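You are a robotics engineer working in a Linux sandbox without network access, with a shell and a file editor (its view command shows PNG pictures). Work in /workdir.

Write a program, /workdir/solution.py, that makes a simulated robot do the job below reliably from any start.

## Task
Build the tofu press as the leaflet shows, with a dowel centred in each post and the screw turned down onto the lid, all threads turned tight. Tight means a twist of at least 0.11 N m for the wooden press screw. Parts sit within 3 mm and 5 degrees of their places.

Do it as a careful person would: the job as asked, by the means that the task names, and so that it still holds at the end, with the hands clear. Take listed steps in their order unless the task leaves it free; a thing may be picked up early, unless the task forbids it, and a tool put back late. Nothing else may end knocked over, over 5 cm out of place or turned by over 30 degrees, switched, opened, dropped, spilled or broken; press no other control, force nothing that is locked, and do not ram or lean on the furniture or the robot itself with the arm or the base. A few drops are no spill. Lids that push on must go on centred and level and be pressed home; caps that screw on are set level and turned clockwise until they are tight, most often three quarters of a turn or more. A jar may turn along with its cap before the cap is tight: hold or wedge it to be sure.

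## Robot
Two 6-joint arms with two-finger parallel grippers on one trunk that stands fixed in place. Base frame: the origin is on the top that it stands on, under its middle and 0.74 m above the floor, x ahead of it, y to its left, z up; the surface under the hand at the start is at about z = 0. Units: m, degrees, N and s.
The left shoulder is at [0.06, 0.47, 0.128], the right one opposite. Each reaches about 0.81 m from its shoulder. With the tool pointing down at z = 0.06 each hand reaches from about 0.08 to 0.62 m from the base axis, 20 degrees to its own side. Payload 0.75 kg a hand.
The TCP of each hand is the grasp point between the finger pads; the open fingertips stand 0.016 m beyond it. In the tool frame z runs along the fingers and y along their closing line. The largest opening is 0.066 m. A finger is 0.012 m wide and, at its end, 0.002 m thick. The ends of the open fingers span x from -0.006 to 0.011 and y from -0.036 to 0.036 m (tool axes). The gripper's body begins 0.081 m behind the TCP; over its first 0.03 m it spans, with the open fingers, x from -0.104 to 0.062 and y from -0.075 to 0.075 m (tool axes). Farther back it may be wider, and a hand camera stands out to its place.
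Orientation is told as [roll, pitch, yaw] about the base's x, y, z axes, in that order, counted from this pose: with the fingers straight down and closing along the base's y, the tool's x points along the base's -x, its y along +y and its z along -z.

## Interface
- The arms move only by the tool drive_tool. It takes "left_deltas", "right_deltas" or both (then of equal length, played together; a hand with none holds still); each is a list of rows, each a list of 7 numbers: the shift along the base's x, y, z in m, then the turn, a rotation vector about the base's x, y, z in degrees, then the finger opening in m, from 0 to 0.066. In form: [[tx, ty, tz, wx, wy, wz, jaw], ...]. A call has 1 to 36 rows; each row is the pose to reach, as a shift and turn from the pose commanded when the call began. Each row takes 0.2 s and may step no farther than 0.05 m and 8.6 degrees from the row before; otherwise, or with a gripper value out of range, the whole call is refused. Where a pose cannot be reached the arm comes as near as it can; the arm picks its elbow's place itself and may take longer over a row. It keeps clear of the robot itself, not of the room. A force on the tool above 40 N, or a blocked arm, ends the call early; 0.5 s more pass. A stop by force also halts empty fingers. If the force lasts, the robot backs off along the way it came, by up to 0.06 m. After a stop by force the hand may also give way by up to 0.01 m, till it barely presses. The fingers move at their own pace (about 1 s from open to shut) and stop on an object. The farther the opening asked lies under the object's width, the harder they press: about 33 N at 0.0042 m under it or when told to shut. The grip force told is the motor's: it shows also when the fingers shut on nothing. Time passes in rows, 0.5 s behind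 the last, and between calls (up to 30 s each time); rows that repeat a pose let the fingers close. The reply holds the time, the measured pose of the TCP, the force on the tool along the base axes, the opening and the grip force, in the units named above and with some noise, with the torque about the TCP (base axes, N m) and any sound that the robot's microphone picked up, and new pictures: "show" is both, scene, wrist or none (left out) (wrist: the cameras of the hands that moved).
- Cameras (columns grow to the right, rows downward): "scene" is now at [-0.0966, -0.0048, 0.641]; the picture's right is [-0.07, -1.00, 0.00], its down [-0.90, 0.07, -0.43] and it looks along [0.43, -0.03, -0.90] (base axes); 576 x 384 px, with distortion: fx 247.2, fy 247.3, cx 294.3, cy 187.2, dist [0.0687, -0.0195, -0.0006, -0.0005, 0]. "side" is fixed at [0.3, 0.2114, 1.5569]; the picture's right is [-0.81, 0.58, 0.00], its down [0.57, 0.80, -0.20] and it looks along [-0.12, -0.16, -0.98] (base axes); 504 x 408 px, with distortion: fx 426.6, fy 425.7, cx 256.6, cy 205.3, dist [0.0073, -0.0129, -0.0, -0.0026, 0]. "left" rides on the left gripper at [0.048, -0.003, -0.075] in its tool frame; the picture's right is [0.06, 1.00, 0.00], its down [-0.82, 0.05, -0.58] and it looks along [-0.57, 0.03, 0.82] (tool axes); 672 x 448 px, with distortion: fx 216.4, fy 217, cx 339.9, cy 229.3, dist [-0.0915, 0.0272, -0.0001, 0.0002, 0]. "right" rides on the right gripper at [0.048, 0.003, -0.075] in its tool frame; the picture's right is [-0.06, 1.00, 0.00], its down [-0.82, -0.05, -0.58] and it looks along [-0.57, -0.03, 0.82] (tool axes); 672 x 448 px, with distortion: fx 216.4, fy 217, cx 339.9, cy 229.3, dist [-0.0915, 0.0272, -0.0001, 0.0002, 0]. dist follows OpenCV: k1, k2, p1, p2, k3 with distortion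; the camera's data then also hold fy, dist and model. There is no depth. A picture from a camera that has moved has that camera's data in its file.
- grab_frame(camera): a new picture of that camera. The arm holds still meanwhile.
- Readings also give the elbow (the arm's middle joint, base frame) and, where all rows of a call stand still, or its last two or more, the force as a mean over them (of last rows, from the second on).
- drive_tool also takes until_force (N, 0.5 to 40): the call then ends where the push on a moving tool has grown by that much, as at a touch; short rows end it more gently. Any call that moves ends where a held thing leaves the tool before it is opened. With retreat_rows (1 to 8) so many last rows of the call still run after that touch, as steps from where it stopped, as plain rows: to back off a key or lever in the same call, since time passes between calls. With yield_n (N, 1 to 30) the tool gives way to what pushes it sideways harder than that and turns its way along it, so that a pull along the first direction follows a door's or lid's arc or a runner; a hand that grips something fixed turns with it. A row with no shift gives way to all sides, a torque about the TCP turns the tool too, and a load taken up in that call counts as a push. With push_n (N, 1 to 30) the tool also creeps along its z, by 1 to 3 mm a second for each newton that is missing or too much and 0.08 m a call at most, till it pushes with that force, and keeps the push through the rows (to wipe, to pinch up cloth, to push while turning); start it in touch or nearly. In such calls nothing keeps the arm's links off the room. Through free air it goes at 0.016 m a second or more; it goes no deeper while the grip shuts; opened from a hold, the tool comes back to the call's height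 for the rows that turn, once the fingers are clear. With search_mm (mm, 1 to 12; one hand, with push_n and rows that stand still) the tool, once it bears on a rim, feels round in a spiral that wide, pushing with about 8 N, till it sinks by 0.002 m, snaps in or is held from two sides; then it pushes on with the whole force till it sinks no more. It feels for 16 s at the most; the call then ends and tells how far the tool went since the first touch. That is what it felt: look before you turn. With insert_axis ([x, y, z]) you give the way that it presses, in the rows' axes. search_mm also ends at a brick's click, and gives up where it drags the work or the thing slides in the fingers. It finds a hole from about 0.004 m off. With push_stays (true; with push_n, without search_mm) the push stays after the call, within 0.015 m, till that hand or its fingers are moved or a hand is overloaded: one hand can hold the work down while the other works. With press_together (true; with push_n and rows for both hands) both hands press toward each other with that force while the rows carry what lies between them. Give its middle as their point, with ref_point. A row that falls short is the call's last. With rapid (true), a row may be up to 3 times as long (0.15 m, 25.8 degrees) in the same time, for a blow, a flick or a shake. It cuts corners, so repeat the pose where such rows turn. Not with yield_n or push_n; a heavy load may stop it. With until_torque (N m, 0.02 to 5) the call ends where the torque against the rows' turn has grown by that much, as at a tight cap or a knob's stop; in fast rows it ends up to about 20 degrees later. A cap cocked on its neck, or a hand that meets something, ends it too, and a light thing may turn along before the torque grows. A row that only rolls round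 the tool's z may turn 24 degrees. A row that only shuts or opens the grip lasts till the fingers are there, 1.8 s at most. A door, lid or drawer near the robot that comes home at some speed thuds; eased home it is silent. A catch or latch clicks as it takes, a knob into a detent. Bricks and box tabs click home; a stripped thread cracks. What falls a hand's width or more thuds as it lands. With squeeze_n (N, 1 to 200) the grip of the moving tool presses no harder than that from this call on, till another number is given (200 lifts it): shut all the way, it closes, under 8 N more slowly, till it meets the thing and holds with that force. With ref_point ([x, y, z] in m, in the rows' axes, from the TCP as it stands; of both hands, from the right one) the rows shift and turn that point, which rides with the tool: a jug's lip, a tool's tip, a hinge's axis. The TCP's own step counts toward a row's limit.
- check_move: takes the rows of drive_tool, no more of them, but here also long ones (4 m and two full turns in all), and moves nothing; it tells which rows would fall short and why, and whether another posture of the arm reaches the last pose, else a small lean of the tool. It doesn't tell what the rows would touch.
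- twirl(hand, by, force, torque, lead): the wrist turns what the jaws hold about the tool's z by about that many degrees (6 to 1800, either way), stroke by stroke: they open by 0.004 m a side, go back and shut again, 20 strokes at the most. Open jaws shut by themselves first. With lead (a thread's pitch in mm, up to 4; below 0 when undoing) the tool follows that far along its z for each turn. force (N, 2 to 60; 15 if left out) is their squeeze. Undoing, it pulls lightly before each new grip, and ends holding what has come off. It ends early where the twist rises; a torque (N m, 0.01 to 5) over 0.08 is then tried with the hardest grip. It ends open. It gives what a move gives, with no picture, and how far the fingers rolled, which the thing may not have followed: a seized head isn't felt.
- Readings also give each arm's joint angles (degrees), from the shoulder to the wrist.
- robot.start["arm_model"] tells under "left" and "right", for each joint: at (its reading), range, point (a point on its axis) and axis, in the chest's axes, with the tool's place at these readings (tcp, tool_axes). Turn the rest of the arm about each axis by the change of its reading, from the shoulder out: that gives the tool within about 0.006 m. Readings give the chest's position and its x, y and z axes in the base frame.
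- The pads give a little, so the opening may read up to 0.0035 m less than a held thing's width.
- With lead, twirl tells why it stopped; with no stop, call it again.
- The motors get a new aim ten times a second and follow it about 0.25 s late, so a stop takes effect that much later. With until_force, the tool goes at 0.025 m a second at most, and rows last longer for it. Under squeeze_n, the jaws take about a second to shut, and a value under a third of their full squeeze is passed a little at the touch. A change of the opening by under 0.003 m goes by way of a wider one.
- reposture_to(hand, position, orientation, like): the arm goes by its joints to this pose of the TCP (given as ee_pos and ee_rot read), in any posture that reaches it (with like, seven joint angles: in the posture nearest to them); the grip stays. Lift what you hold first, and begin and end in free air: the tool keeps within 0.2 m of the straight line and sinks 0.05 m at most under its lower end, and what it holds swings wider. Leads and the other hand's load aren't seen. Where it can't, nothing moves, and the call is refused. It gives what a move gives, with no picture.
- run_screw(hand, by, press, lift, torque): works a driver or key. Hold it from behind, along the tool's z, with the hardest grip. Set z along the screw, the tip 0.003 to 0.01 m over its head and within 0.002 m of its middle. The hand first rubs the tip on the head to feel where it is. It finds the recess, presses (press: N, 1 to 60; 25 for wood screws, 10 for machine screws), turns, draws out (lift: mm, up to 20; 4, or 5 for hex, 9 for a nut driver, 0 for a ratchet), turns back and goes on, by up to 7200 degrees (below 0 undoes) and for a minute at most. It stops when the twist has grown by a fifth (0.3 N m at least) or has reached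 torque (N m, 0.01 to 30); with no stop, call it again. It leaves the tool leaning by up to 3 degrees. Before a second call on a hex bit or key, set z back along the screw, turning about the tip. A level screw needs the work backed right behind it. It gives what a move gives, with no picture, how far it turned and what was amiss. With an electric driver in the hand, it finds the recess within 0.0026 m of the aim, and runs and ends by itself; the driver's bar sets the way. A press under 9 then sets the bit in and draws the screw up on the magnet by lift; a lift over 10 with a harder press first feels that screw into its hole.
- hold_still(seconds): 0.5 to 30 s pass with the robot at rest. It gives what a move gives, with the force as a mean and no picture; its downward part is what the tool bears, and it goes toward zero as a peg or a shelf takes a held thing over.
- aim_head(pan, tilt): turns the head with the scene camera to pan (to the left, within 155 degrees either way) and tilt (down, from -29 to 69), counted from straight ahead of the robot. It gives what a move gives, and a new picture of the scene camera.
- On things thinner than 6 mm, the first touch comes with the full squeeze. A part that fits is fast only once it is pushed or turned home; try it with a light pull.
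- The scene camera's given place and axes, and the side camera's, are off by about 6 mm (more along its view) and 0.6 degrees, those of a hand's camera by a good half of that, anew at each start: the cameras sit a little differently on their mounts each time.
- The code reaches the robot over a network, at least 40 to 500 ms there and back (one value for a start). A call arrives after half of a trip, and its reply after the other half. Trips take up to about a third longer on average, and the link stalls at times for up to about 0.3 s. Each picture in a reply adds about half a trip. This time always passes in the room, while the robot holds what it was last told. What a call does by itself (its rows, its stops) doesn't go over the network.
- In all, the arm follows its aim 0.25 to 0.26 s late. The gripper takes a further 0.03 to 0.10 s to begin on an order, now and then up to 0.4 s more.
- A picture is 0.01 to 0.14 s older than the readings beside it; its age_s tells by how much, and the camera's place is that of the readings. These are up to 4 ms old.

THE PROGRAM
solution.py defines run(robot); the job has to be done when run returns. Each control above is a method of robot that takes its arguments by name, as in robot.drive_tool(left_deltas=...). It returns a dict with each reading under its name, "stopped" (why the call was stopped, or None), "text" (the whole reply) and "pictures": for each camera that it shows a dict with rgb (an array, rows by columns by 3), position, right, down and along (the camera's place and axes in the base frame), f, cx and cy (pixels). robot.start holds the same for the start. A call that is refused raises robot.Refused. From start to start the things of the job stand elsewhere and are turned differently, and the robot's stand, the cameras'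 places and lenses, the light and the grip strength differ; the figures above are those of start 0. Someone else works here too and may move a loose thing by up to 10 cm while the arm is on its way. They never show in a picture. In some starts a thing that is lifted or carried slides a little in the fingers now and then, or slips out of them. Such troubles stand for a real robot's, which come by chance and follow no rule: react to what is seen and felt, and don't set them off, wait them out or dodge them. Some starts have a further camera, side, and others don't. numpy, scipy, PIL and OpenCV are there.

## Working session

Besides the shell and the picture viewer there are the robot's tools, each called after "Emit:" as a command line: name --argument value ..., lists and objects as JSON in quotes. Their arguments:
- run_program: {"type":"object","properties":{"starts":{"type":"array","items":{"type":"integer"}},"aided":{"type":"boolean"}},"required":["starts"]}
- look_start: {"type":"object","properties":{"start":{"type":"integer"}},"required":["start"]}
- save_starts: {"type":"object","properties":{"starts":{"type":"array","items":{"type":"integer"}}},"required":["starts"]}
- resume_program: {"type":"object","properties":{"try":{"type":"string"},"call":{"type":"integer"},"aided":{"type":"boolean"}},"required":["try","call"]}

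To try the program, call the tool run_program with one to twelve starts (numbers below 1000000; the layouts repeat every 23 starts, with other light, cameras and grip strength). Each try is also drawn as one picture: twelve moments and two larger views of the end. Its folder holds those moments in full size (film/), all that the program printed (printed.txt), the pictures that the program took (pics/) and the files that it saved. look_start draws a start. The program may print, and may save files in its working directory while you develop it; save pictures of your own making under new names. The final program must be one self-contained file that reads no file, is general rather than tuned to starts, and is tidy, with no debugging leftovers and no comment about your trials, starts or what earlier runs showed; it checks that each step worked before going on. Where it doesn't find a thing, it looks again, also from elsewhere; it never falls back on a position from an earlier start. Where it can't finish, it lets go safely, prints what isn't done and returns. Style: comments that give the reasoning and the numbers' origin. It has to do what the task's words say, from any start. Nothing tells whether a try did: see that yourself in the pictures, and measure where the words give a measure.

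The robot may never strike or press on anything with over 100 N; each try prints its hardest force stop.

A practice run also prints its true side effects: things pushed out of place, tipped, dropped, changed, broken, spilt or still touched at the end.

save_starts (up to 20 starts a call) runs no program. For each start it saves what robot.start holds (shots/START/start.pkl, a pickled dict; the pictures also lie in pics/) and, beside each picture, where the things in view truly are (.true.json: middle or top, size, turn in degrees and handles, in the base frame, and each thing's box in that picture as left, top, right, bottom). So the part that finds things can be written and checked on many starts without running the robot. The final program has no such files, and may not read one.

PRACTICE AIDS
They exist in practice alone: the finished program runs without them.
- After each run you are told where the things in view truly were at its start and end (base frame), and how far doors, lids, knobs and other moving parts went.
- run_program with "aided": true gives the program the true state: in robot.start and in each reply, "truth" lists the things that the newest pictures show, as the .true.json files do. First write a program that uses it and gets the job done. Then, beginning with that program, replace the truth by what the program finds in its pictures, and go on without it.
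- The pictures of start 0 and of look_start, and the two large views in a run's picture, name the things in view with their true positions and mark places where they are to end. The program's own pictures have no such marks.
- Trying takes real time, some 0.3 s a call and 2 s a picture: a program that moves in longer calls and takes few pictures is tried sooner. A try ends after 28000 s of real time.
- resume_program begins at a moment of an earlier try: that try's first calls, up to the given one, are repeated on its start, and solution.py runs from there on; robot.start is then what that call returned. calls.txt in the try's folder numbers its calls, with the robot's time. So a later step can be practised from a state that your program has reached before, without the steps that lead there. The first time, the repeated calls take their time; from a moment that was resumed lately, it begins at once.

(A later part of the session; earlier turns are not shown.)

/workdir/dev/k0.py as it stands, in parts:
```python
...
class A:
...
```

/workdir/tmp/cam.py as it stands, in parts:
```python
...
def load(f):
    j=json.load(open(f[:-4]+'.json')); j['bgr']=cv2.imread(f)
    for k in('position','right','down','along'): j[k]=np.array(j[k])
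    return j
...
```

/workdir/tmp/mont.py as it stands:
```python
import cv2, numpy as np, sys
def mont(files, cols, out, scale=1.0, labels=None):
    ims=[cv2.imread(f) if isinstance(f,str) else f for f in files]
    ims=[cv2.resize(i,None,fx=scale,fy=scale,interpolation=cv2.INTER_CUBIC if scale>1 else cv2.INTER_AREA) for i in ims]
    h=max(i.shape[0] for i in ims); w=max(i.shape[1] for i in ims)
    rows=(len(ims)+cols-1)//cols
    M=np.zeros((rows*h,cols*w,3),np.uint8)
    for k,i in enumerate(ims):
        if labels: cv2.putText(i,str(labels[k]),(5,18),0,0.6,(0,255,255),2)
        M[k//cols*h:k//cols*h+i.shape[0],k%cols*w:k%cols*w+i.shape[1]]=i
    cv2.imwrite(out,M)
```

```bash
cd /workdir; cat > dev/p1_geom.py <<'E'
import itertools
import math

import cv2
import numpy as np
from scipy import ndimage
from scipy.spatial.transform import Rotation

cv2.setNumThreads(1)
DEG = math.pi / 180
X, Y, Z = np.eye(3)


# ---------------------------------------------------------------- poses
# A pose is a 4 x 4 matrix; a twist is [shift, rotation vector] in m and rad.

def turn(vector):
    return cv2.Rodrigues(np.asarray(vector, float))[0]


def turn_of(matrix):
    return Rotation.from_matrix(matrix).as_rotvec()


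def pose(place=(0, 0, 0), rot=(0, 0, 0)):
    """A pose from a place and either a rotation vector or a rotation matrix."""
    out = np.eye(4)
    out[:3, :3] = turn(rot) if np.ndim(rot) == 1 else rot
    out[:3, 3] = place
    return out


def inv(T):
    return pose(-T[:3, :3].T @ T[:3, 3], T[:3, :3].T)


def apply(T, points):
    return np.asarray(points, float) @ T[:3, :3].T + T[:3, 3]


def shifted(T, shift):
    return pose(T[:3, 3] + shift, T[:3, :3])


def nudged(T, twist):
    """T shifted, and turned about its own origin, along the outer frame's axes."""
    return pose(T[:3, 3] + twist[:3], turn(twist[3:]) @ T[:3, :3])


def gap(A, B):
    """The twist that nudges B onto A."""
    return np.r_[A[:3, 3] - B[:3, 3], turn_of(A[:3, :3] @ B[:3, :3].T)]


def skew(v):
    return np.array([[0, -v[2], v[1]], [v[2], 0, -v[0]], [-v[1], v[0], 0]])


def norm(v):
    return float(np.linalg.norm(v))


def unit(v):
    return np.asarray(v, float) / (norm(v) + 1e-12)


def yaw_of(T):
    return math.atan2(T[1, 0], T[0, 0])


def spread(mm, degrees):
    """Six standard deviations from millimetres and degrees (one value or three each)."""
    return np.r_[np.broadcast_to(mm, 3) * 1e-3, np.broadcast_to(degrees, 3) * DEG]


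# ---------------------------------------------------------------- shapes

def rectangle(half_u, half_v, u=0.0, v=0.0):
    return [(u - half_u, v - half_v), (u + half_u, v - half_v), (u + half_u, v + half_v), (u - half_u, v + half_v)]


def circle(radius, u=0.0, v=0.0, corners=20):
    return [(u + radius * math.cos(a), v + radius * math.sin(a)) for a in np.arange(corners) * 2 * math.pi / corners]


def mirrored(half):
    """A closed outline from its right half, given from bottom to top."""
    return list(half) + [(-u, v) for u, v in half[::-1]]


class Shape:
    """A part as the cameras see it (points on its edges) and as a solid (boxes). Given in mm, kept in m."""

    SPACING = 3.5
    PLANES = {"z": np.eye(3), "y": np.array([X, Z, -Y]), "x": np.array([Y, Z, X])}

    def __init__(self):
        self.lines, self.solids = [], []

    def outline(self, corners, axis, level, side, hole=False):
        """The rim of a face that looks along +axis or -axis (side); the corners run anticlockwise."""
        frame = self.PLANES[axis]
        for a, b in zip(corners, corners[1:] + corners[:1]):
            out = unit([b[1] - a[1], a[0] - b[0], 0]) * (-1 if hole else 1)
            face = np.array([0, 0, side]) @ frame
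            self.lines.append((np.r_[a, level] @ frame, np.r_[b, level] @ frame, face,
                               face if hole else out @ frame, False))

    def walls(self, corners, axis, low, high, hole=False, smooth=False):
        """The upright edges of a prism. On a round one only those that make its silhouette count."""
        frame = self.PLANES[axis]
        for a, b, c in zip(corners[-1:] + corners[:-1], corners, corners[1:] + corners[:1]):
            n1, n2 = (unit([q[1] - p[1], p[0] - q[0], 0]) @ frame * (-1 if hole else 1) for p, q in ((a, b), (b, c)))
            self.lines.append((np.r_[b, low] @ frame, np.r_[b, high] @ frame, n1, n2, smooth or n1 @ n2 > 0.9))

    def prism(self, corners, axis, low, high, smooth=False):
        self.outline(corners, axis, high, 1)
        self.outline(corners, axis, low, -1)
        self.walls(corners, axis, low, high, smooth=smooth)

    def box(self, x, y, z, colour):
        self.solids.append((x, y, z, colour))

    def finish(self, counts=None):
        rows = []
        self.counts = counts or [max(1, round(norm(b - a) / self.SPACING)) for a, b, *_ in self.lines]
        for (a, b, n1, n2, smooth), count in zip(self.lines, self.counts):
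            rows += [np.r_[(a + (b - a) * (k + 0.5) / count) * 1e-3, unit(b - a), n1, n2, smooth] for k in range(count)]
        rows = np.array(rows)
        self.points, self.tangents, self.normal_a, self.normal_b = (rows[:, k:k + 3] for k in (0, 3, 6, 9))
        self.smooth = rows[:, 12] > 0
        spans = np.array([s[:3] for s in self.solids], float) * 1e-3
        self.centres, self.halves = spans.mean(2), np.abs(spans[..., 1] - spans[..., 0]) / 2
        self.colours = np.array([s[3] for s in self.solids])
        return self
E
cat > dev/shapes_par.py <<'E'
PALE,YELLOW,RED,DARK=0,1,2,3
G0=dict(b_l=130,b_w=85,b_t=18,b_nw=12,b_nx=99,b_gl=81.5,b_gy=45,b_gw=6.5,b_gd=5,b_hx=20,b_hy=20,b_hr=2.2,b_r0=55,b_r1=80,b_rl=130,b_c=2,b_cx=3,
 l_l=80,l_t=5,l_h=30,l_nx=60,l_nw=6.5,l_nz=2,l_c=0.01,l_hx=20,l_hz0=-12,l_hz1=8,l_hr=2,l_cb=0.01,
 s_l=65,s_t=5,s_h=27.5,s_nx=45,s_nw=6.5,s_nz=0,s_hx=20,s_hz0=-12,s_hz1=8,
 d_l=53.5,d_w=38.5,d_t=10,d_b=18,d_hx=40,d_hy=25,d_hr=2.2,
 p_t=13,p_w=20,p_f=-72,p_n=10.5,p_s=-52,p_sh=38,p_tw=10,p_hz=66,p_hr=7.5,p_c=2,p_cz=3,
 m_l=140,m_w=22,m_top=7,m_c=4,m_x=113,m_hx=14.5,m_hy=11.5,m_ro=20,m_ri=12,
 w_r=6,w_l=37,w_c=1.5, k_r=22,k_ri=19.5,k_z=17,k_s=10,k_c=2)
def base_shape(g):
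    s=Shape(); top=20; low=top-g['b_t']
    L,W,nw,nx=g['b_l'],g['b_w'],g['b_nw'],g['b_nx']
    end=[(L,-W),(L,-nw-g['b_c']),(L-g['b_cx'],-nw),(nx,-nw),(nx,nw),(L-g['b_cx'],nw),(L,nw+g['b_c']),(L,W)]
    s.prism(end+[(-u,-v) for u,v in end],'z',low,top)
    for k in(-1,1):
        s.outline(rectangle(g['b_gl'],g['b_gw'],0,k*g['b_gy']),'z',top,1,hole=True)
        r=rectangle(g['b_rl'],(g['b_r1']-g['b_r0'])/2,0,k*(g['b_r1']+g['b_r0'])/2)
        s.outline(r,'z',-20,-1); s.walls(r,'z',-20,low)
        s.box((-g['b_rl'],g['b_rl']),(k*g['b_r0'],k*g['b_r1']),(-20,low),DARK)
        s.box((-L,L),(k*(nw+g['b_c']),k*W),(low,top),PALE)
    s.box((-nx,nx),(-nw-3,nw+3),(low,top),PALE)
    for i in range(-2,3):
        for j in range(-1,2): s.outline(circle(g['b_hr'],i*g['b_hx'],j*g['b_hy'],8),'z',top,1,hole=True)
    return s
def long_shape(g):
    s=Shape(); L,h,nx,nw,nz,t=g['l_l'],g['l_h'],g['l_nx'],g['l_nw'],g['l_nz'],g['l_t']
    s.prism(mirrored([(L,-h),(L,h),(nx+nw,h),(nx+nw,nz),(nx-nw,nz),(nx-nw,h)]),'y',-t,t)
    s.box((-L,L),(-t,t),(-h,nz),YELLOW); s.box((nw-nx,nx-nw),(-t,t),(nz-1,h),YELLOW)
    for k in(-1,1):
        s.box((k*(nx+nw),k*L),(-t,t),(nz-1,h),YELLOW)
    return s
def short_shape(g):
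    s=Shape(); L,h,nx,nw,nz,t=g['s_l'],g['s_h'],g['s_nx'],g['s_nw'],g['s_nz'],g['s_t']
    s.prism(mirrored([(nx-nw,-h),(nx-nw,nz),(nx+nw,nz),(nx+nw,-h),(L,-h),(L,h)]),'y',-t,t)
    s.box((-L,L),(-t,t),(nz,h),RED); s.box((nw-nx,nx-nw),(-t,t),(-h,nz+1),RED)
    for k in(-1,1): s.box((k*(nx+nw),k*L),(-t,t),(-h,nz+1),RED)
    return s
def lid_shape(g):
    s=Shape(); t=-37.5+g['d_t']; b=g['d_b']
    s.prism(rectangle(g['d_l'],g['d_w']),'z',-37.5,t); s.prism(rectangle(b,b),'z',t,37.5)
    s.box((-g['d_l'],g['d_l']),(-g['d_w'],g['d_w']),(-37.5,t),YELLOW); s.box((-b,b),(-b,b),(t,37.5),PALE)
    for i in(-1,1):
        for j in(-1,0,1): s.outline(circle(g['d_hr'],i*g['d_hx'],j*g['d_hy'],8),'z',t,1,hole=True)
    return s
def post_shape(g):
    s=Shape(); t,w,n,tw=g['p_t'],g['p_w'],g['p_n'],g['p_tw']
    s.prism(mirrored([(w,-82),(w,g['p_f']),(n,g['p_f']),(n,g['p_s']),(w,g['p_s']),(w,g['p_sh']),(tw,g['p_sh']),(tw,82-g['p_cz']),(tw-g['p_c'],82)]),'x',-t,t)
    for k in(-1,1): s.outline(circle(g['p_hr'],0,g['p_hz'],16),'y',k*tw,k,hole=True)
    s.box((-t,t),(-w,w),(-82,g['p_f']),PALE); s.box((-t,t),(-n,n),(g['p_f']-1,g['p_s']+1),PALE)
    s.box((-t,t),(-w,w),(g['p_s'],g['p_sh']),PALE); s.box((-t,t),(-tw,tw),(g['p_sh']-1,82-g['p_cz']),PALE)
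    return s
def beam_shape(g):
    s=Shape(); L,w,c,top=g['m_l'],g['m_w'],g['m_c'],g['m_top']
    s.prism(mirrored([(L-c,-w),(L,c-w),(L,w-c),(L-c,w)]),'z',-15,top)
    for k in(-1,1): s.outline(rectangle(g['m_hx'],g['m_hy'],k*g['m_x']),'z',top,1,hole=True)
    s.prism(circle(g['m_ro']),'z',top,15,smooth=True); s.outline(circle(g['m_ri']),'z',15,1,hole=True)
    s.box((c-L,L-c),(-w,w),(-15,top),RED); s.box((-14,14),(-14,14),(top,15),PALE)
    return s
def dowel_shape(g):
    s=Shape(); s.prism(circle(g['w_r'],corners=20),'y',-g['w_l'],g['w_l'],smooth=True)
    s.box((-4.2,4.2),(-36,36),(-4.2,4.2),DARK)
    return s
def screw_shape(g):
    s=Shape(); m,a=(g['k_r']+g['k_ri'])/2,(g['k_r']-g['k_ri'])/2
    knob=[((m+a*math.cos(6*t))*math.cos(t),(m+a*math.cos(6*t))*math.sin(t)) for t in np.arange(36)*10*DEG]
    s.prism(knob,'z',g['k_z'],39-g['k_c'],smooth=True)
    s.outline(circle(g['k_s']),'z',-39,-1); s.walls(circle(g['k_s']),'z',-39,g['k_z'],smooth=True)
    s.box((-14,14),(-14,14),(g['k_z'],39),PALE); s.box((-7,7),(-7,7),(-39,g['k_z']),PALE)
    return s
BUILD={'tofu press base':base_shape,'long mould side':long_shape,'short mould side':short_shape,'mould lid':lid_shape,'press post':post_shape,'press beam':beam_shape,'beam dowel':dowel_shape,'wooden press screw':screw_shape}
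E
cat > dev/p3_fit.py <<'E'


# ---------------------------------------------------------------- fitting shapes to pictures

class Body:
    """Something with a pose that a fit may change: a part, a pair of fingers or a camera."""

    def __init__(self, T, shape=None):
        self.T, self.shape = T, shape


class View(Body):
    """A picture with its camera; the pose's axes are the picture's right, its down and its line of sight."""

    def __init__(self, picture):
        axes = np.array([picture["right"], picture["down"], picture["along"]], float).T
        super().__init__(pose(picture["position"], Rotation.from_matrix(axes).as_matrix()))
        self.rgb = np.ascontiguousarray(picture["rgb"][..., :3])
        self.focal = np.array([picture["f"], picture.get("fy", picture["f"])], float)
        self.centre = np.array([picture["cx"], picture["cy"]], float) + PIXEL_ORIGIN
        self.dist = np.asarray(picture.get("dist", np.zeros(5)), float)
        self.size = np.array(self.rgb.shape[1::-1])
        self.hidden = np.zeros(self.rgb.shape[:2], bool)

    def project(self, points, slopes=False):
        """Pixels of points in the room and whether they are in the picture; also d(pixel)/d(point) if asked."""
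        local = (points - self.T[:3, 3]) @ self.T[:3, :3]
        depth = np.maximum(local[..., 2], 1e-3)
        x, y = local[..., 0] / depth, local[..., 1] / depth
        k1, k2, p1, p2, k3 = self.dist
        # The lens polynomial folds back far outside the picture, so it is held constant there.
        r2 = np.minimum(x * x + y * y, 4.0 if k2 > 0 else 2.2)
        gain = 1 + r2 * (k1 + r2 * (k2 + r2 * k3))
        pixels = np.stack([x * gain + 2 * p1 * x * y + p2 * (r2 + 2 * x * x),
                           y * gain + 2 * p2 * x * y + p1 * (r2 + 2 * y * y)], -1) * self.focal + self.centre
        inside = (local[..., 2] > 0.015) & (pixels > 3).all(-1) & (pixels < self.size - 4).all(-1)
        if not slopes:
            return pixels, inside
        rise = 2 * (k1 + 2 * k2 * r2)
        a, b, c = gain + rise * x * x, rise * x * y, gain + rise * y * y
        slope = np.stack([np.stack([a, b, -a * x - b * y], -1), np.stack([b, c, -b * x - c * y], -1)], -2)
        return pixels, inside, slope * self.focal[:, None] / depth[..., None, None] @ self.T[:3, :3].T

    def rays(self, pixels):
        matrix = np.array([[self.focal[0], 0, self.centre[0]], [0, self.focal[1], self.centre[1]], [0, 0, 1]])
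        flat = cv2.undistortPoints(np.asarray(pixels, float).reshape(-1, 1, 2), matrix, self.dist)[:, 0]
        return np.c_[flat, np.ones(len(flat))] @ self.T[:3, :3].T

    def at(self, layer, pixels):
        """A per-pixel layer read at the nearest pixels."""
        u, v = (np.clip(pixels[..., k] + 0.5, 0, self.size[k] - 1).astype(int) for k in (0, 1))
        return layer[v, u]

    def sees(self, points, owner, bodies, margin=0.0012):
        """Which of the owner's points are in the picture with no other solid before them."""
        pixels, seen = self.project(points)
        seen &= ~self.at(self.hidden, pixels)
        for body in bodies:
            index = np.flatnonzero(seen)
            if len(index):
                seen[index] = ~blocked(self.T[:3, 3], points[index], body, -0.0004 if body is owner else margin)
        return seen


def blocked(eye, points, body, margin):
    """Which lines from the eye to the points pass through the body's boxes, grown by the margin."""
    start = (apply(inv(body.T), eye) - body.shape.centres).astype(np.float32)
    way = ((points - eye) @ body.T[:3, :3]).astype(np.float32)
    half = (body.shape.halves + margin).astype(np.float32)
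    enter, leave = 0.0, 1.0
    for k in range(3):
        rate = 1 / (way[:, k, None] + 1e-9)
        t1, t2 = (-half[:, k] - start[:, k]) * rate, (half[:, k] - start[:, k]) * rate
        enter, leave = np.maximum(enter, np.minimum(t1, t2)), np.minimum(leave, np.maximum(t1, t2))
    return (enter < leave).any(1)


class Edges:
    """A body's edge points that one view should show, with the steps in colour found across each of them."""

    def __init__(self, view, body, bodies, reach):
        self.view, self.body = view, body
        shape, R = body.shape, body.T[:3, :3]
        sight = apply(inv(body.T), view.T[:3, 3]) - shape.points
        sight /= np.linalg.norm(sight, axis=1, keepdims=True)
        a, b = (sight * shape.normal_a).sum(1), (sight * shape.normal_b).sum(1)
        rim = a * b < 0
        index = np.flatnonzero(np.where(shape.smooth, rim, np.maximum(a, b) > 0.03))
        index = index[view.sees(apply(body.T, shape.points[index]), body, bodies)]
        pixels, _, slope = view.project(apply(body.T, shape.points[index]), True)
        along = (slope @ (shape.tangents[index] @ R.T)[..., None])[..., 0]
        length = np.linalg.norm(along, axis=1)
        along /= length[:, None] + 1e-9
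        self.index, self.pixels, self.rim = index, pixels, rim[index]
        self.normals = along[:, ::-1] * [1, -1]
        # Points closer than 3 px share their pixels and count for less.
        self.share = np.minimum(length * shape.SPACING * 1e-3 / 3, 1)
        if len(index) == 0:
            self.offsets = self.strength = np.zeros((0, 1))
            return
        steps = np.arange(-reach - 2, reach + 3)
        grid = (pixels[:, None] + steps[:, None] * self.normals[:, None]).astype(np.float32)
        profile = sum(cv2.remap(view.rgb, grid + (k * along[:, None]).astype(np.float32), None, cv2.INTER_LINEAR,
                                borderMode=cv2.BORDER_REPLICATE).astype(np.float32) for k in (-1.5, -0.5, 0.5, 1.5)) / 4
        step = (profile[:, 2:] - profile[:, :-2]) / 2
        grey = step.mean(2)
        # Grain and shade change mostly the brightness, so a change of hue weighs more.
        size = np.sqrt(grey ** 2 + 2 * ((step - grey[..., None]) ** 2).sum(2))
        left, mid, right = size[:, :-2], size[:, 1:-1], size[:, 2:]
        peak = (mid > left) & (mid >= right) & ~view.at(view.hidden, grid[:, 2:-2])
        self.offsets = steps[2:-2] + np.clip((left - right) / (2 * (left - 2 * mid + right) - 1e-6), -0.5, 0.5)
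        # A step of 5 % of the brightness per pixel is a sure edge; grain and noise stay under half of that.
        contrast = mid / (profile[:, 2:-2].mean(2) + 30) / 0.05
        self.strength = peak * contrast ** 3 / (1 + contrast ** 3)

    def match(self, blur):
        """Each point's distance in pixels to the steps near it, its weight, and the distance's slope in the room."""
        points = apply(self.body.T, self.body.shape.points[self.index])
        pixels, _, slope = self.view.project(points, True)
        apart = self.offsets - ((pixels - self.pixels) * self.normals).sum(1)[:, None]
        odds = self.strength * np.exp(-0.5 * (apart / blur) ** 2)
        total = odds.sum(1)
        return ((odds * apart).sum(1) / (total + 1e-9), self.share * total / (total + 0.15),
                (self.normals[:, None] @ slope)[:, 0], points)

    def support(self, blur=0.9):
        """The share of the points that lie on an edge, and how many points there are."""
        count = self.share.sum()
        return (self.match(blur)[1].sum() * 1.15 / count if count else 0.0), count


class Tie:
    """A belief that a body has the pose T in another's frame (None: the room), with deviations along that frame."""

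    def __init__(self, body, parent, T, deviations):
        self.body, self.parent, self.T = body, parent, T
        self.weight = np.diag(1 / deviations ** 2) if np.ndim(deviations) == 1 else np.linalg.inv(deviations)

    def miss(self):
        frame = np.eye(4) if self.parent is None else self.parent.T
        own = np.kron(np.eye(2), frame[:3, :3].T)
        other = -own
        other[:3, 3:] = frame[:3, :3].T @ skew(self.body.T[:3, 3] - frame[:3, 3])
        return gap(inv(frame) @ self.body.T, self.T), own, other


class Fit:
    """Moves the tied bodies and cameras until the bodies' edges lie on the pictures' edges (Gauss-Newton).

    The search across each edge narrows from round to round; `others` only hide things.
    """

    def __init__(self, views, bodies, ties, others=(), reaches=(8, 4, 2)):
        self.ties, self.free = ties, list(dict.fromkeys(tie.body for tie in ties))
        self.slot = {body: slice(6 * k, 6 * k + 6) for k, body in enumerate(self.free)}
        solids = list(bodies) + list(others)
        for reach in reaches:
            self.edges = [Edges(view, body, solids, reach) for view in views for body in bodies]
            self.edges = [edges for edges in self.edges if len(edges.index)]
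            for blur in reach * np.array([0.6, 0.45, 0.35, 0.35]):
                self.step(max(blur, 0.8))

    def step(self, blur):
        size = 6 * len(self.free)
        normal, pull = np.zeros((size, size)), np.zeros(size)

        def add(terms, weigh, wanted):
            terms = [(self.slot[body], slope) for body, slope in terms if body in self.slot]
            for rows, slope in terms:
                weighted = weigh(slope).T
                pull[rows] += weighted @ wanted
                for columns, other in terms:
                    normal[rows, columns] += weighted @ other

        for edges in self.edges:
            apart, weight, slope, points = edges.match(blur)
            # Neighbouring points err alike, hence a deviation well above a single step's.
            weight = weight[:, None] / (0.6 + 0.5 * blur) ** 2
            add([(body, sign * np.c_[slope, np.cross(points - body.T[:3, 3], slope)])
                 for body, sign in ((edges.body, 1), (edges.view, -1))], lambda s: weight * s, apart)
        for tie in self.ties:
            miss, own, other = tie.miss()
            add([(tie.body, own), (tie.parent, other)], lambda s: tie.weight @ s, -miss)
        self.covariance = np.linalg.inv(normal)
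        change = self.covariance @ pull
        for body in self.free:
            body.T = nudged(body.T, change[self.slot[body]])

    def support(self, body, view=None):
        pairs = [edges.support() for edges in self.edges if edges.body is body and view in (None, edges.view)]
        count = sum(n for _, n in pairs)
        return sum(share * n for share, n in pairs) / max(count, 1e-9), count

    def doubt(self, body, parent=None):
        """The covariance of a body's pose in another's frame."""
        _, own, other = Tie(body, parent, np.eye(4), np.ones(6)).miss()
        slope = np.zeros((6, len(self.covariance)))
        for each, part in ((body, own), (parent, other)):
            if each in self.slot:
                slope[:, self.slot[each]] = part
        return slope @ self.covariance @ slope.T
E
cat > tmp/dv.py <<'E'
import sys,pickle,glob,json,time
sys.path.insert(0,'/workdir/tmp')
from mont import *
for f in ('p1_geom','shapes_par','p3_fit'): exec(open(f'/workdir/dev/{f}.py').read())
PIXEL_ORIGIN=0.0
np.set_printoptions(precision=2,suppress=True,linewidth=200)
def loadview(f):
    j=json.load(open(f[:-4]+'.json')); j['rgb']=cv2.imread(f)[...,::-1]
    v=View(j); v.name=f
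    if 'left' in f or 'right' in f: darkmask(v)
    return v
def darkmask(v):
    g=cv2.GaussianBlur(v.rgb,(0,0),1.2).astype(float); w=np.percentile(g.reshape(-1,3),90,axis=0); g=g/w
    m=((g.max(2)<0.5)&(g[...,0]-g[...,2]<0.045)).astype(np.uint8); m[:170]=0
    m=cv2.morphologyEx(m,cv2.MORPH_OPEN,np.ones((3,3)))
    n,l=cv2.connectedComponents(m); keep=np.isin(l,[x for x in np.unique(l[-1]) if x>0])
    v.hidden=cv2.dilate(keep.astype(np.uint8),np.ones((9,9)))>0
def draw(v,bodies,scale=2,crop=None,others=(),gain=None):
    im=v.rgb[...,::-1]; im=cv2.convertScaleAbs(im,alpha=gain or 230/np.percentile(im,99))
    im=cv2.resize(im,None,fx=scale,fy=scale,interpolation=cv2.INTER_CUBIC); allp=[]
    for b in bodies:
        e=Edges(v,b,list(bodies)+list(others),2)
        if not len(e.index): continue
        w=e.match(0.9)[1]/e.share; allp.append(e.pixels)
        for p,k in zip(e.pixels,w): cv2.circle(im,tuple(int(x) for x in ((p+0.5)*scale-0.5)*16),14,(0,255,0) if k>0.4 else (255,0,255),-1,cv2.LINE_AA,4)
    if crop and allp:
        P=np.vstack(allp); lo=np.maximum(P.min(0)-crop,0)*scale; hi=(P.max(0)+crop)*scale
        im=im[int(lo[1]):int(hi[1]),int(lo[0]):int(hi[0])]
    return im
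def truthT(t): return pose(t['centre'],Z*t['yaw']*DEG)
def coarse(v,b,rng=30,move='cam'):
    # image-shift search on oriented gradients
    g=cv2.GaussianBlur(v.rgb,(0,0),1.5).astype(np.float32)
    gx=cv2.Sobel(g,cv2.CV_32F,1,0)/8; gy=cv2.Sobel(g,cv2.CV_32F,0,1)/8; L=g.mean(2)+30
    best=[];T0=v.T.copy()
    for rz in (-4,-2,0,2,4):
        v.T=T0@pose(rot=Z*rz*DEG); e=Edges(v,b,[b],1)
        if len(e.index)<10: v.T=T0; return []
        k=slice(None,None,max(1,len(e.index)//250))
        S=np.array([(i,j) for i in range(-rng,rng+1,3) for j in range(-rng,rng+1,3)])
        P=e.pixels[k][None]+S[:,None]; n=e.normals[k]
        d=v.at(gx,P)*n[:,0,None]+v.at(gy,P)*n[:,1,None]
        sc=(np.minimum(np.linalg.norm(d,axis=-1)/v.at(L,P)/0.06,1)*~v.at(v.hidden,P)).mean(1)
        for i in np.argsort(-sc)[:3]: best.append((sc[i],rz,S[i]))
    best.sort(key=lambda x:-x[0]); v.T=T0
    return [T0@pose(rot=Z*rz*DEG)@pose(rot=[s[1]/v.focal[0]*.9,-s[0]/v.focal[0]*.9,0]) for _,rz,s in best[:5]]
def fitcam(v,b):
    T0=v.T.copy();res=[]
    for T in coarse(v,b):
        v.T=T; f=Fit([v],[b],[Tie(v,None,T0,spread(20,5))],reaches=(12,8,4,2)); res.append((f.support(b),v.T,f))
    if not res: return None
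    res.sort(key=lambda r:-r[0][0]); v.T=res[0][1]; v.T0=T0
    return res[0]
E
cat > tmp/t1.py <<'E'
from dv import *
b=Body(pose([0.371,-0.027,0.02],Z*7*DEG),base_shape(G0).finish())
ims=[]
for k in (4,8,12,16):
    v=loadview(f'runs/004_start0/pics/{k:03d}_right.png'); t=time.time()
    r=fitcam(v,b); print(r[0],gap(v.T,v.T0)*[1e3,1e3,1e3,57,57,57],time.time()-t)
    ims.append(draw(v,[b],2,10))
mont(ims,2,'tmp/a.png')
E
PYTHONPATH=tmp python3 tmp/t1.py
```

```text
Traceback (most recent call last):
  File "/workdir/tmp/t1.py", line 1, in <module>
    from dv import *
  File "/workdir/tmp/dv.py", line 3, in <module>
    from mont import *
  File "/workdir/tmp/mont.py", line 1, in <module>
    import cv2, numpy as np, sys
ModuleNotFoundError: No module named 'cv2'
```

View /workdir/tmp/a.png

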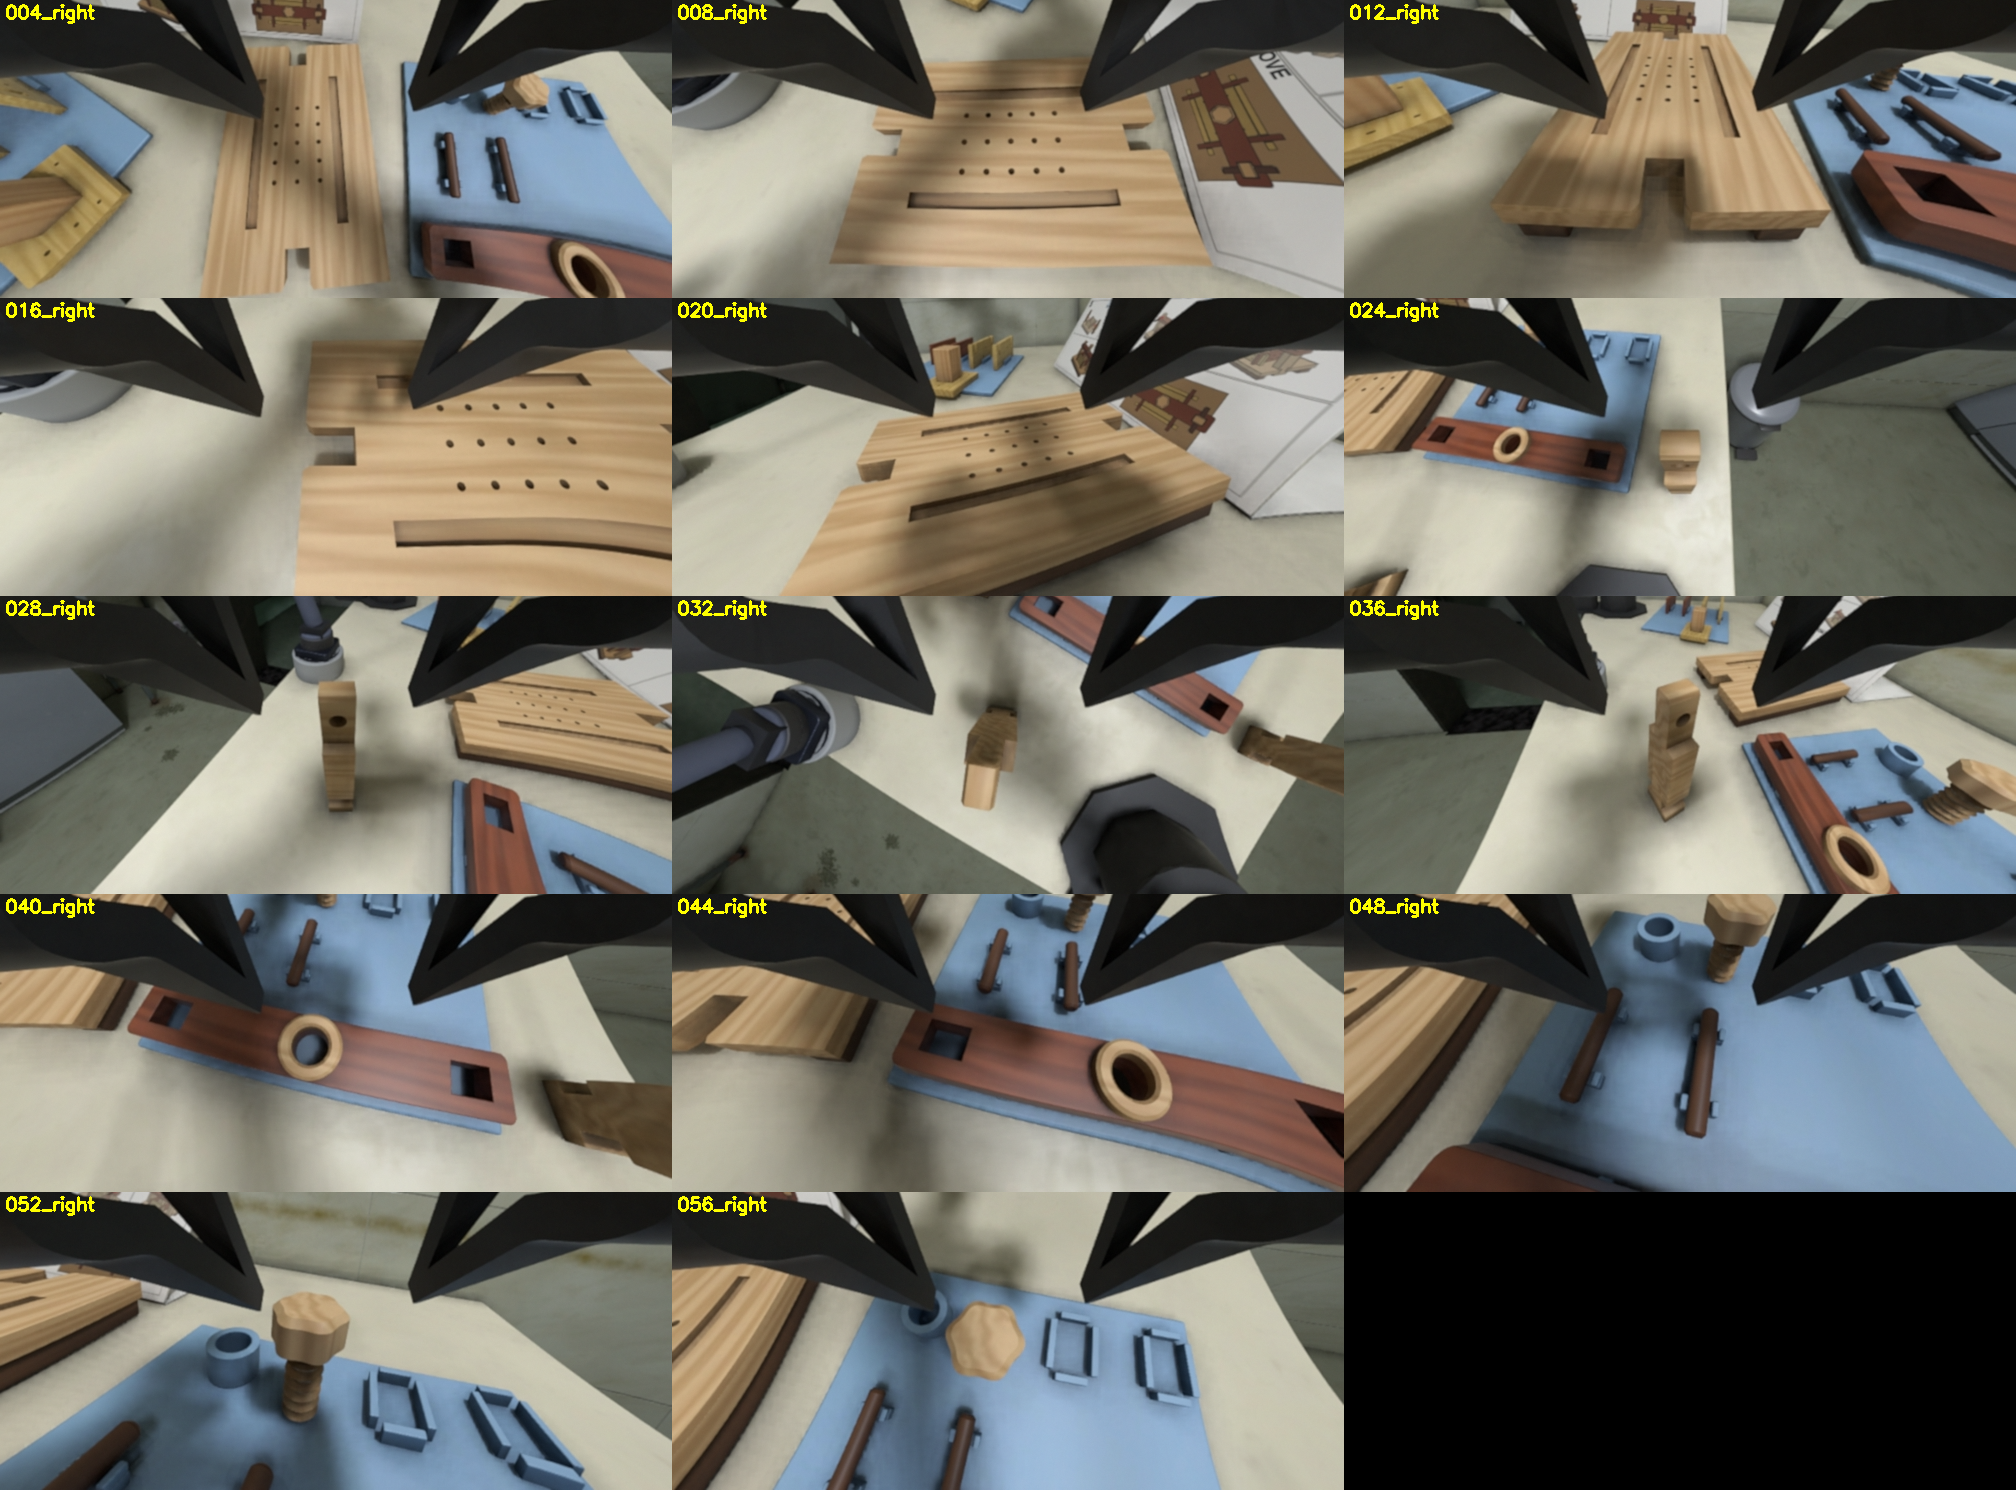

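```bash
cd /workdir
python3 tmp/t1.py
```

```text
(np.float64(0.8644428722597373), np.float64(532.8700280717069)) [ 2.75 -4.1  -4.92 -1.52  0.24  3.16] 1.8974506855010986
(np.float64(0.8375426278601703), np.float64(546.5052604733282)) [ 2.69 -0.84 -2.58 -0.91  0.44  3.14] 2.533268928527832
(np.float64(0.6525609597276986), np.float64(564.3333188174615)) [ 8.04 -3.41 -1.21 -2.75 -0.49  1.97] 1.1025664806365967
(np.float64(0.6708391936129662), np.float64(376.0482588508521)) [ 3.07 -0.41 -1.65 -1.46  0.11  3.19] 0.8039405345916748
```

View /workdir/tmp/a.png

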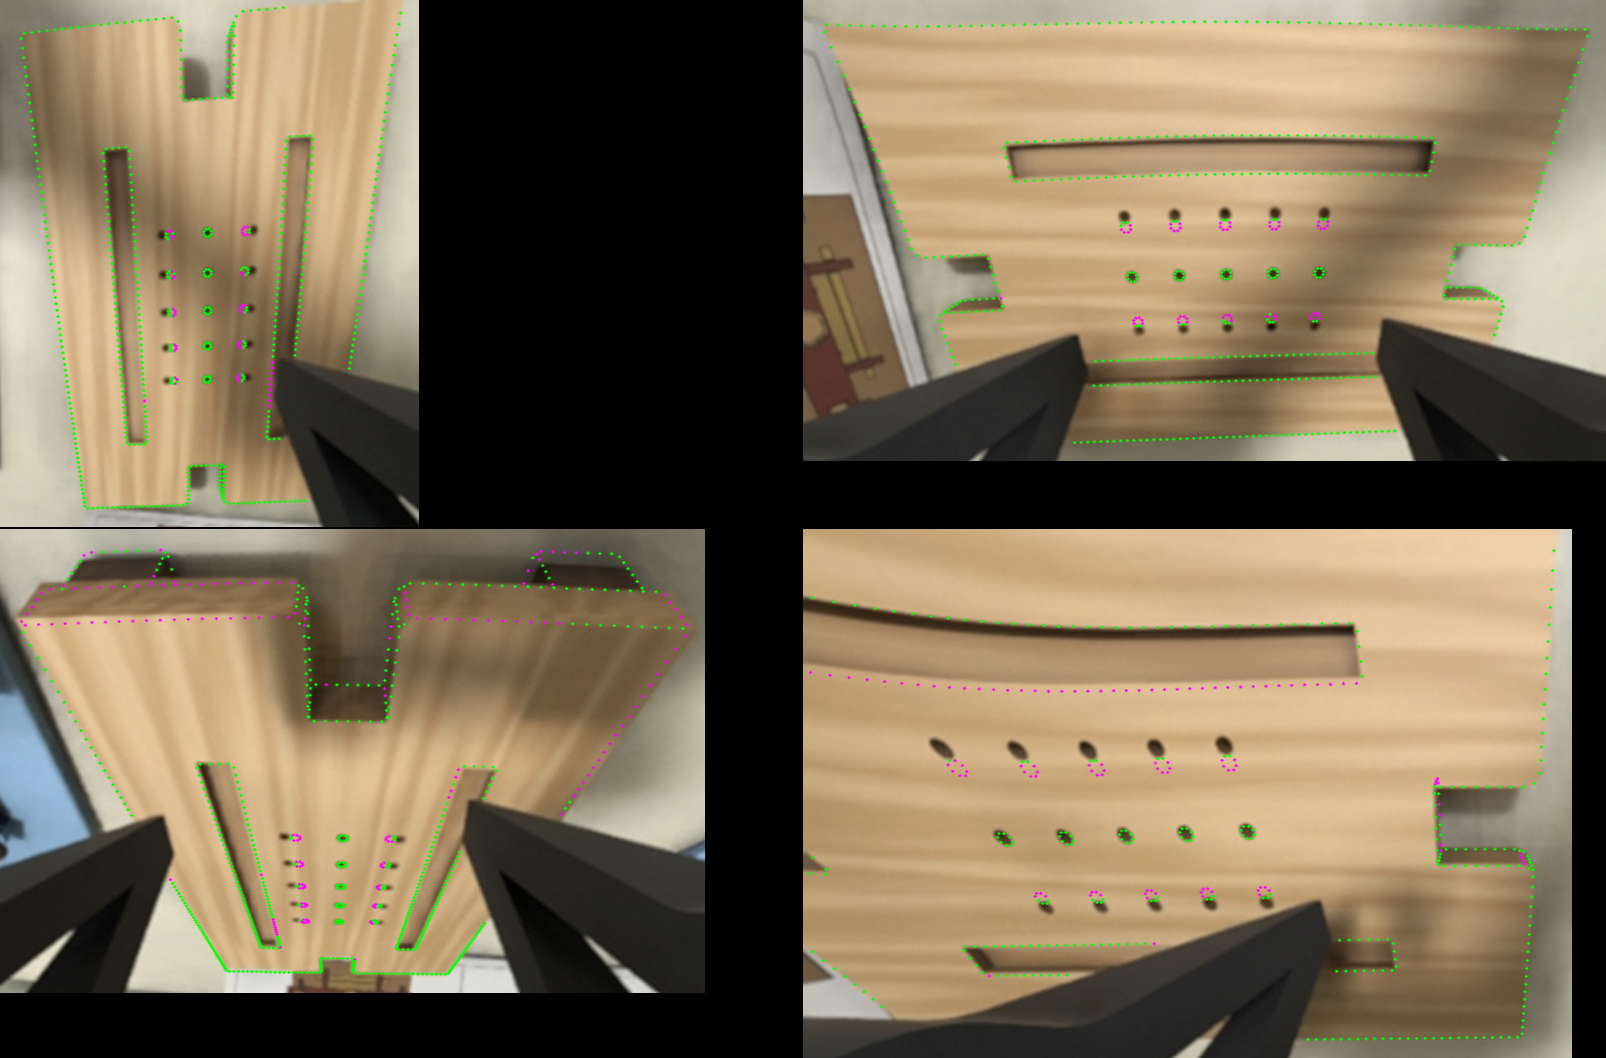

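```bash
cd /workdir; cat >> tmp/dv.py <<'E'
def refine(fn,G,names,obs,rounds=(4,3,2,2),prior=3.0,others=None,quiet=False):
    """obs: list of (view, body); cameras move freely, dims are solved jointly"""
    G=dict(G);G0_=dict(G); counts=fn(G).finish().counts
    for reach in rounds:
        sh=fn(G).finish(counts); D=[]
        for n in names:
            g=dict(G);g[n]+=0.01;D.append((fn(g).finish(counts).points-sh.points)/0.01)
        D=np.array(D); H=np.eye(len(names))/prior**2; bb=np.array([(G0_[n]-G[n])/prior**2 for n in names])
        for v,b in obs:
            b.shape=sh
            f=Fit([v],[b],[Tie(v,None,v.T.copy(),spread(10,3))],others=getattr(v,'others',()),reaches=(reach,))
            if not f.edges: continue
            e=f.edges[0]; r,w,s,P=e.match(max(0.8,reach*0.35))
            A=np.einsum('knj,nj->nk',D[:,e.index]@b.T[:3,:3].T,s); C=np.c_[s,np.cross(P-b.T[:3,3],s)]
            Ci=np.linalg.inv(C.T@(w[:,None]*C)+np.diag(1/spread(5,2)**2)); AC=A.T@(w[:,None]*C)
            H+=A.T@(w[:,None]*A)-AC@Ci@AC.T; bb+=A.T@(w*r)-AC@Ci@(C.T@(w*r))
        d=np.linalg.solve(H,bb)
        for n,x in zip(names,d): G[n]+=x
    sd=np.sqrt(np.diag(np.linalg.inv(H)))
    if not quiet: print(', '.join(f'{n}={G[n]:.2f}({s:.2f})' for n,s in zip(names,sd)))
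    return G
E
cat > tmp/t2.py <<'E'
from dv import *
G0.update(b_hy=24,b_gw=6.3,b_t=20,b_r0=58,b_r1=83)
obs=[];out={}
for s in (10,16,19):
    L=pickle.load(open(f'runs/007_start{s}/log.pkl','rb'))
    b=Body(truthT(L[0]['T']['tofu press base'][0]),base_shape(G0).finish())
    rec=[]
    for l in L[1:]:
        if not l['tag'].startswith('pic'): continue
        v=View(l['o']['pictures'][l['h']]); darkmask(v); r=fitcam(v,b)
        if r is None: continue
        rec.append((l['h'],l['tag'],l['q'],l['qc'],v.T0,v.T,r[0],np.r_[l['o'][l['h']+'_ee_pos'],l['o'][l['h']+'_ee_rot']]))
        if r[0][0]>0.8 and l['tag']=='pic': obs.append((v,b))
    print(s,len(rec),np.sort([r[6][0] for r in rec]))
    out[s]=(b.T,rec)
pickle.dump(out,open('tmp/cal0.pkl','wb'))
G=refine(base_shape,G0,[k for k in G0 if k[0]=='b' and k not in('b_l','b_gd')],obs)
E
time python3 tmp/t2.py
```

```text
10 64 [0.86 0.87 0.87 0.88 0.88 0.88 0.89 0.89 0.89 0.89 0.89 0.89 0.9  0.9  0.9  0.91 0.91 0.91 0.91 0.91 0.92 0.92 0.92 0.92 0.92 0.93 0.93 0.93 0.93 0.94 0.94 0.94 0.94 0.94 0.94 0.94 0.94 0.95 0.95
 0.95 0.95 0.95 0.95 0.95 0.95 0.96 0.96 0.96 0.96 0.96 0.96 0.96 0.96 0.96 0.96 0.96 0.96 0.96 0.96 0.96 0.96 0.96 0.96 0.96]
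16 64 [0.86 0.87 0.88 0.89 0.89 0.89 0.89 0.9  0.91 0.92 0.92 0.93 0.93 0.93 0.93 0.94 0.94 0.94 0.94 0.94 0.94 0.94 0.94 0.94 0.94 0.95 0.95 0.95 0.95 0.95 0.95 0.95 0.95 0.96 0.96 0.96 0.96 0.96 0.96
 0.96 0.96 0.96 0.96 0.96 0.96 0.97 0.97 0.97 0.97 0.97 0.97 0.97 0.97 0.97 0.98 0.98 0.98 0.98 0.98 0.98 0.98 0.98 0.98 0.98]
19 64 [0.83 0.84 0.85 0.86 0.87 0.88 0.89 0.9  0.9  0.91 0.91 0.92 0.92 0.92 0.92 0.92 0.92 0.93 0.93 0.93 0.93 0.93 0.93 0.94 0.94 0.94 0.94 0.94 0.94 0.94 0.94 0.94 0.94 0.94 0.95 0.95 0.95 0.95 0.95
 0.95 0.95 0.96 0.96 0.96 0.96 0.96 0.96 0.96 0.96 0.96 0.96 0.96 0.96 0.96 0.96 0.96 0.96 0.97 0.97 0.97 0.97 0.97 0.97 0.97]
b_w=85.04(0.02), b_t=17.73(0.06), b_nw=11.54(0.02), b_nx=98.64(0.04), b_gl=80.76(0.04), b_gy=45.10(0.01), b_gw=5.69(0.01), b_hx=20.00(0.01), b_hy=24.05(0.02), b_hr=2.24(0.01), b_r0=56.04(0.23), b_r1=80.79(0.04), b_rl=127.54(0.07), b_c=3.71(0.13), b_cx=3.33(0.08)
real	2m42.603s
user	2m28.967s
sys	0m9.919s
```

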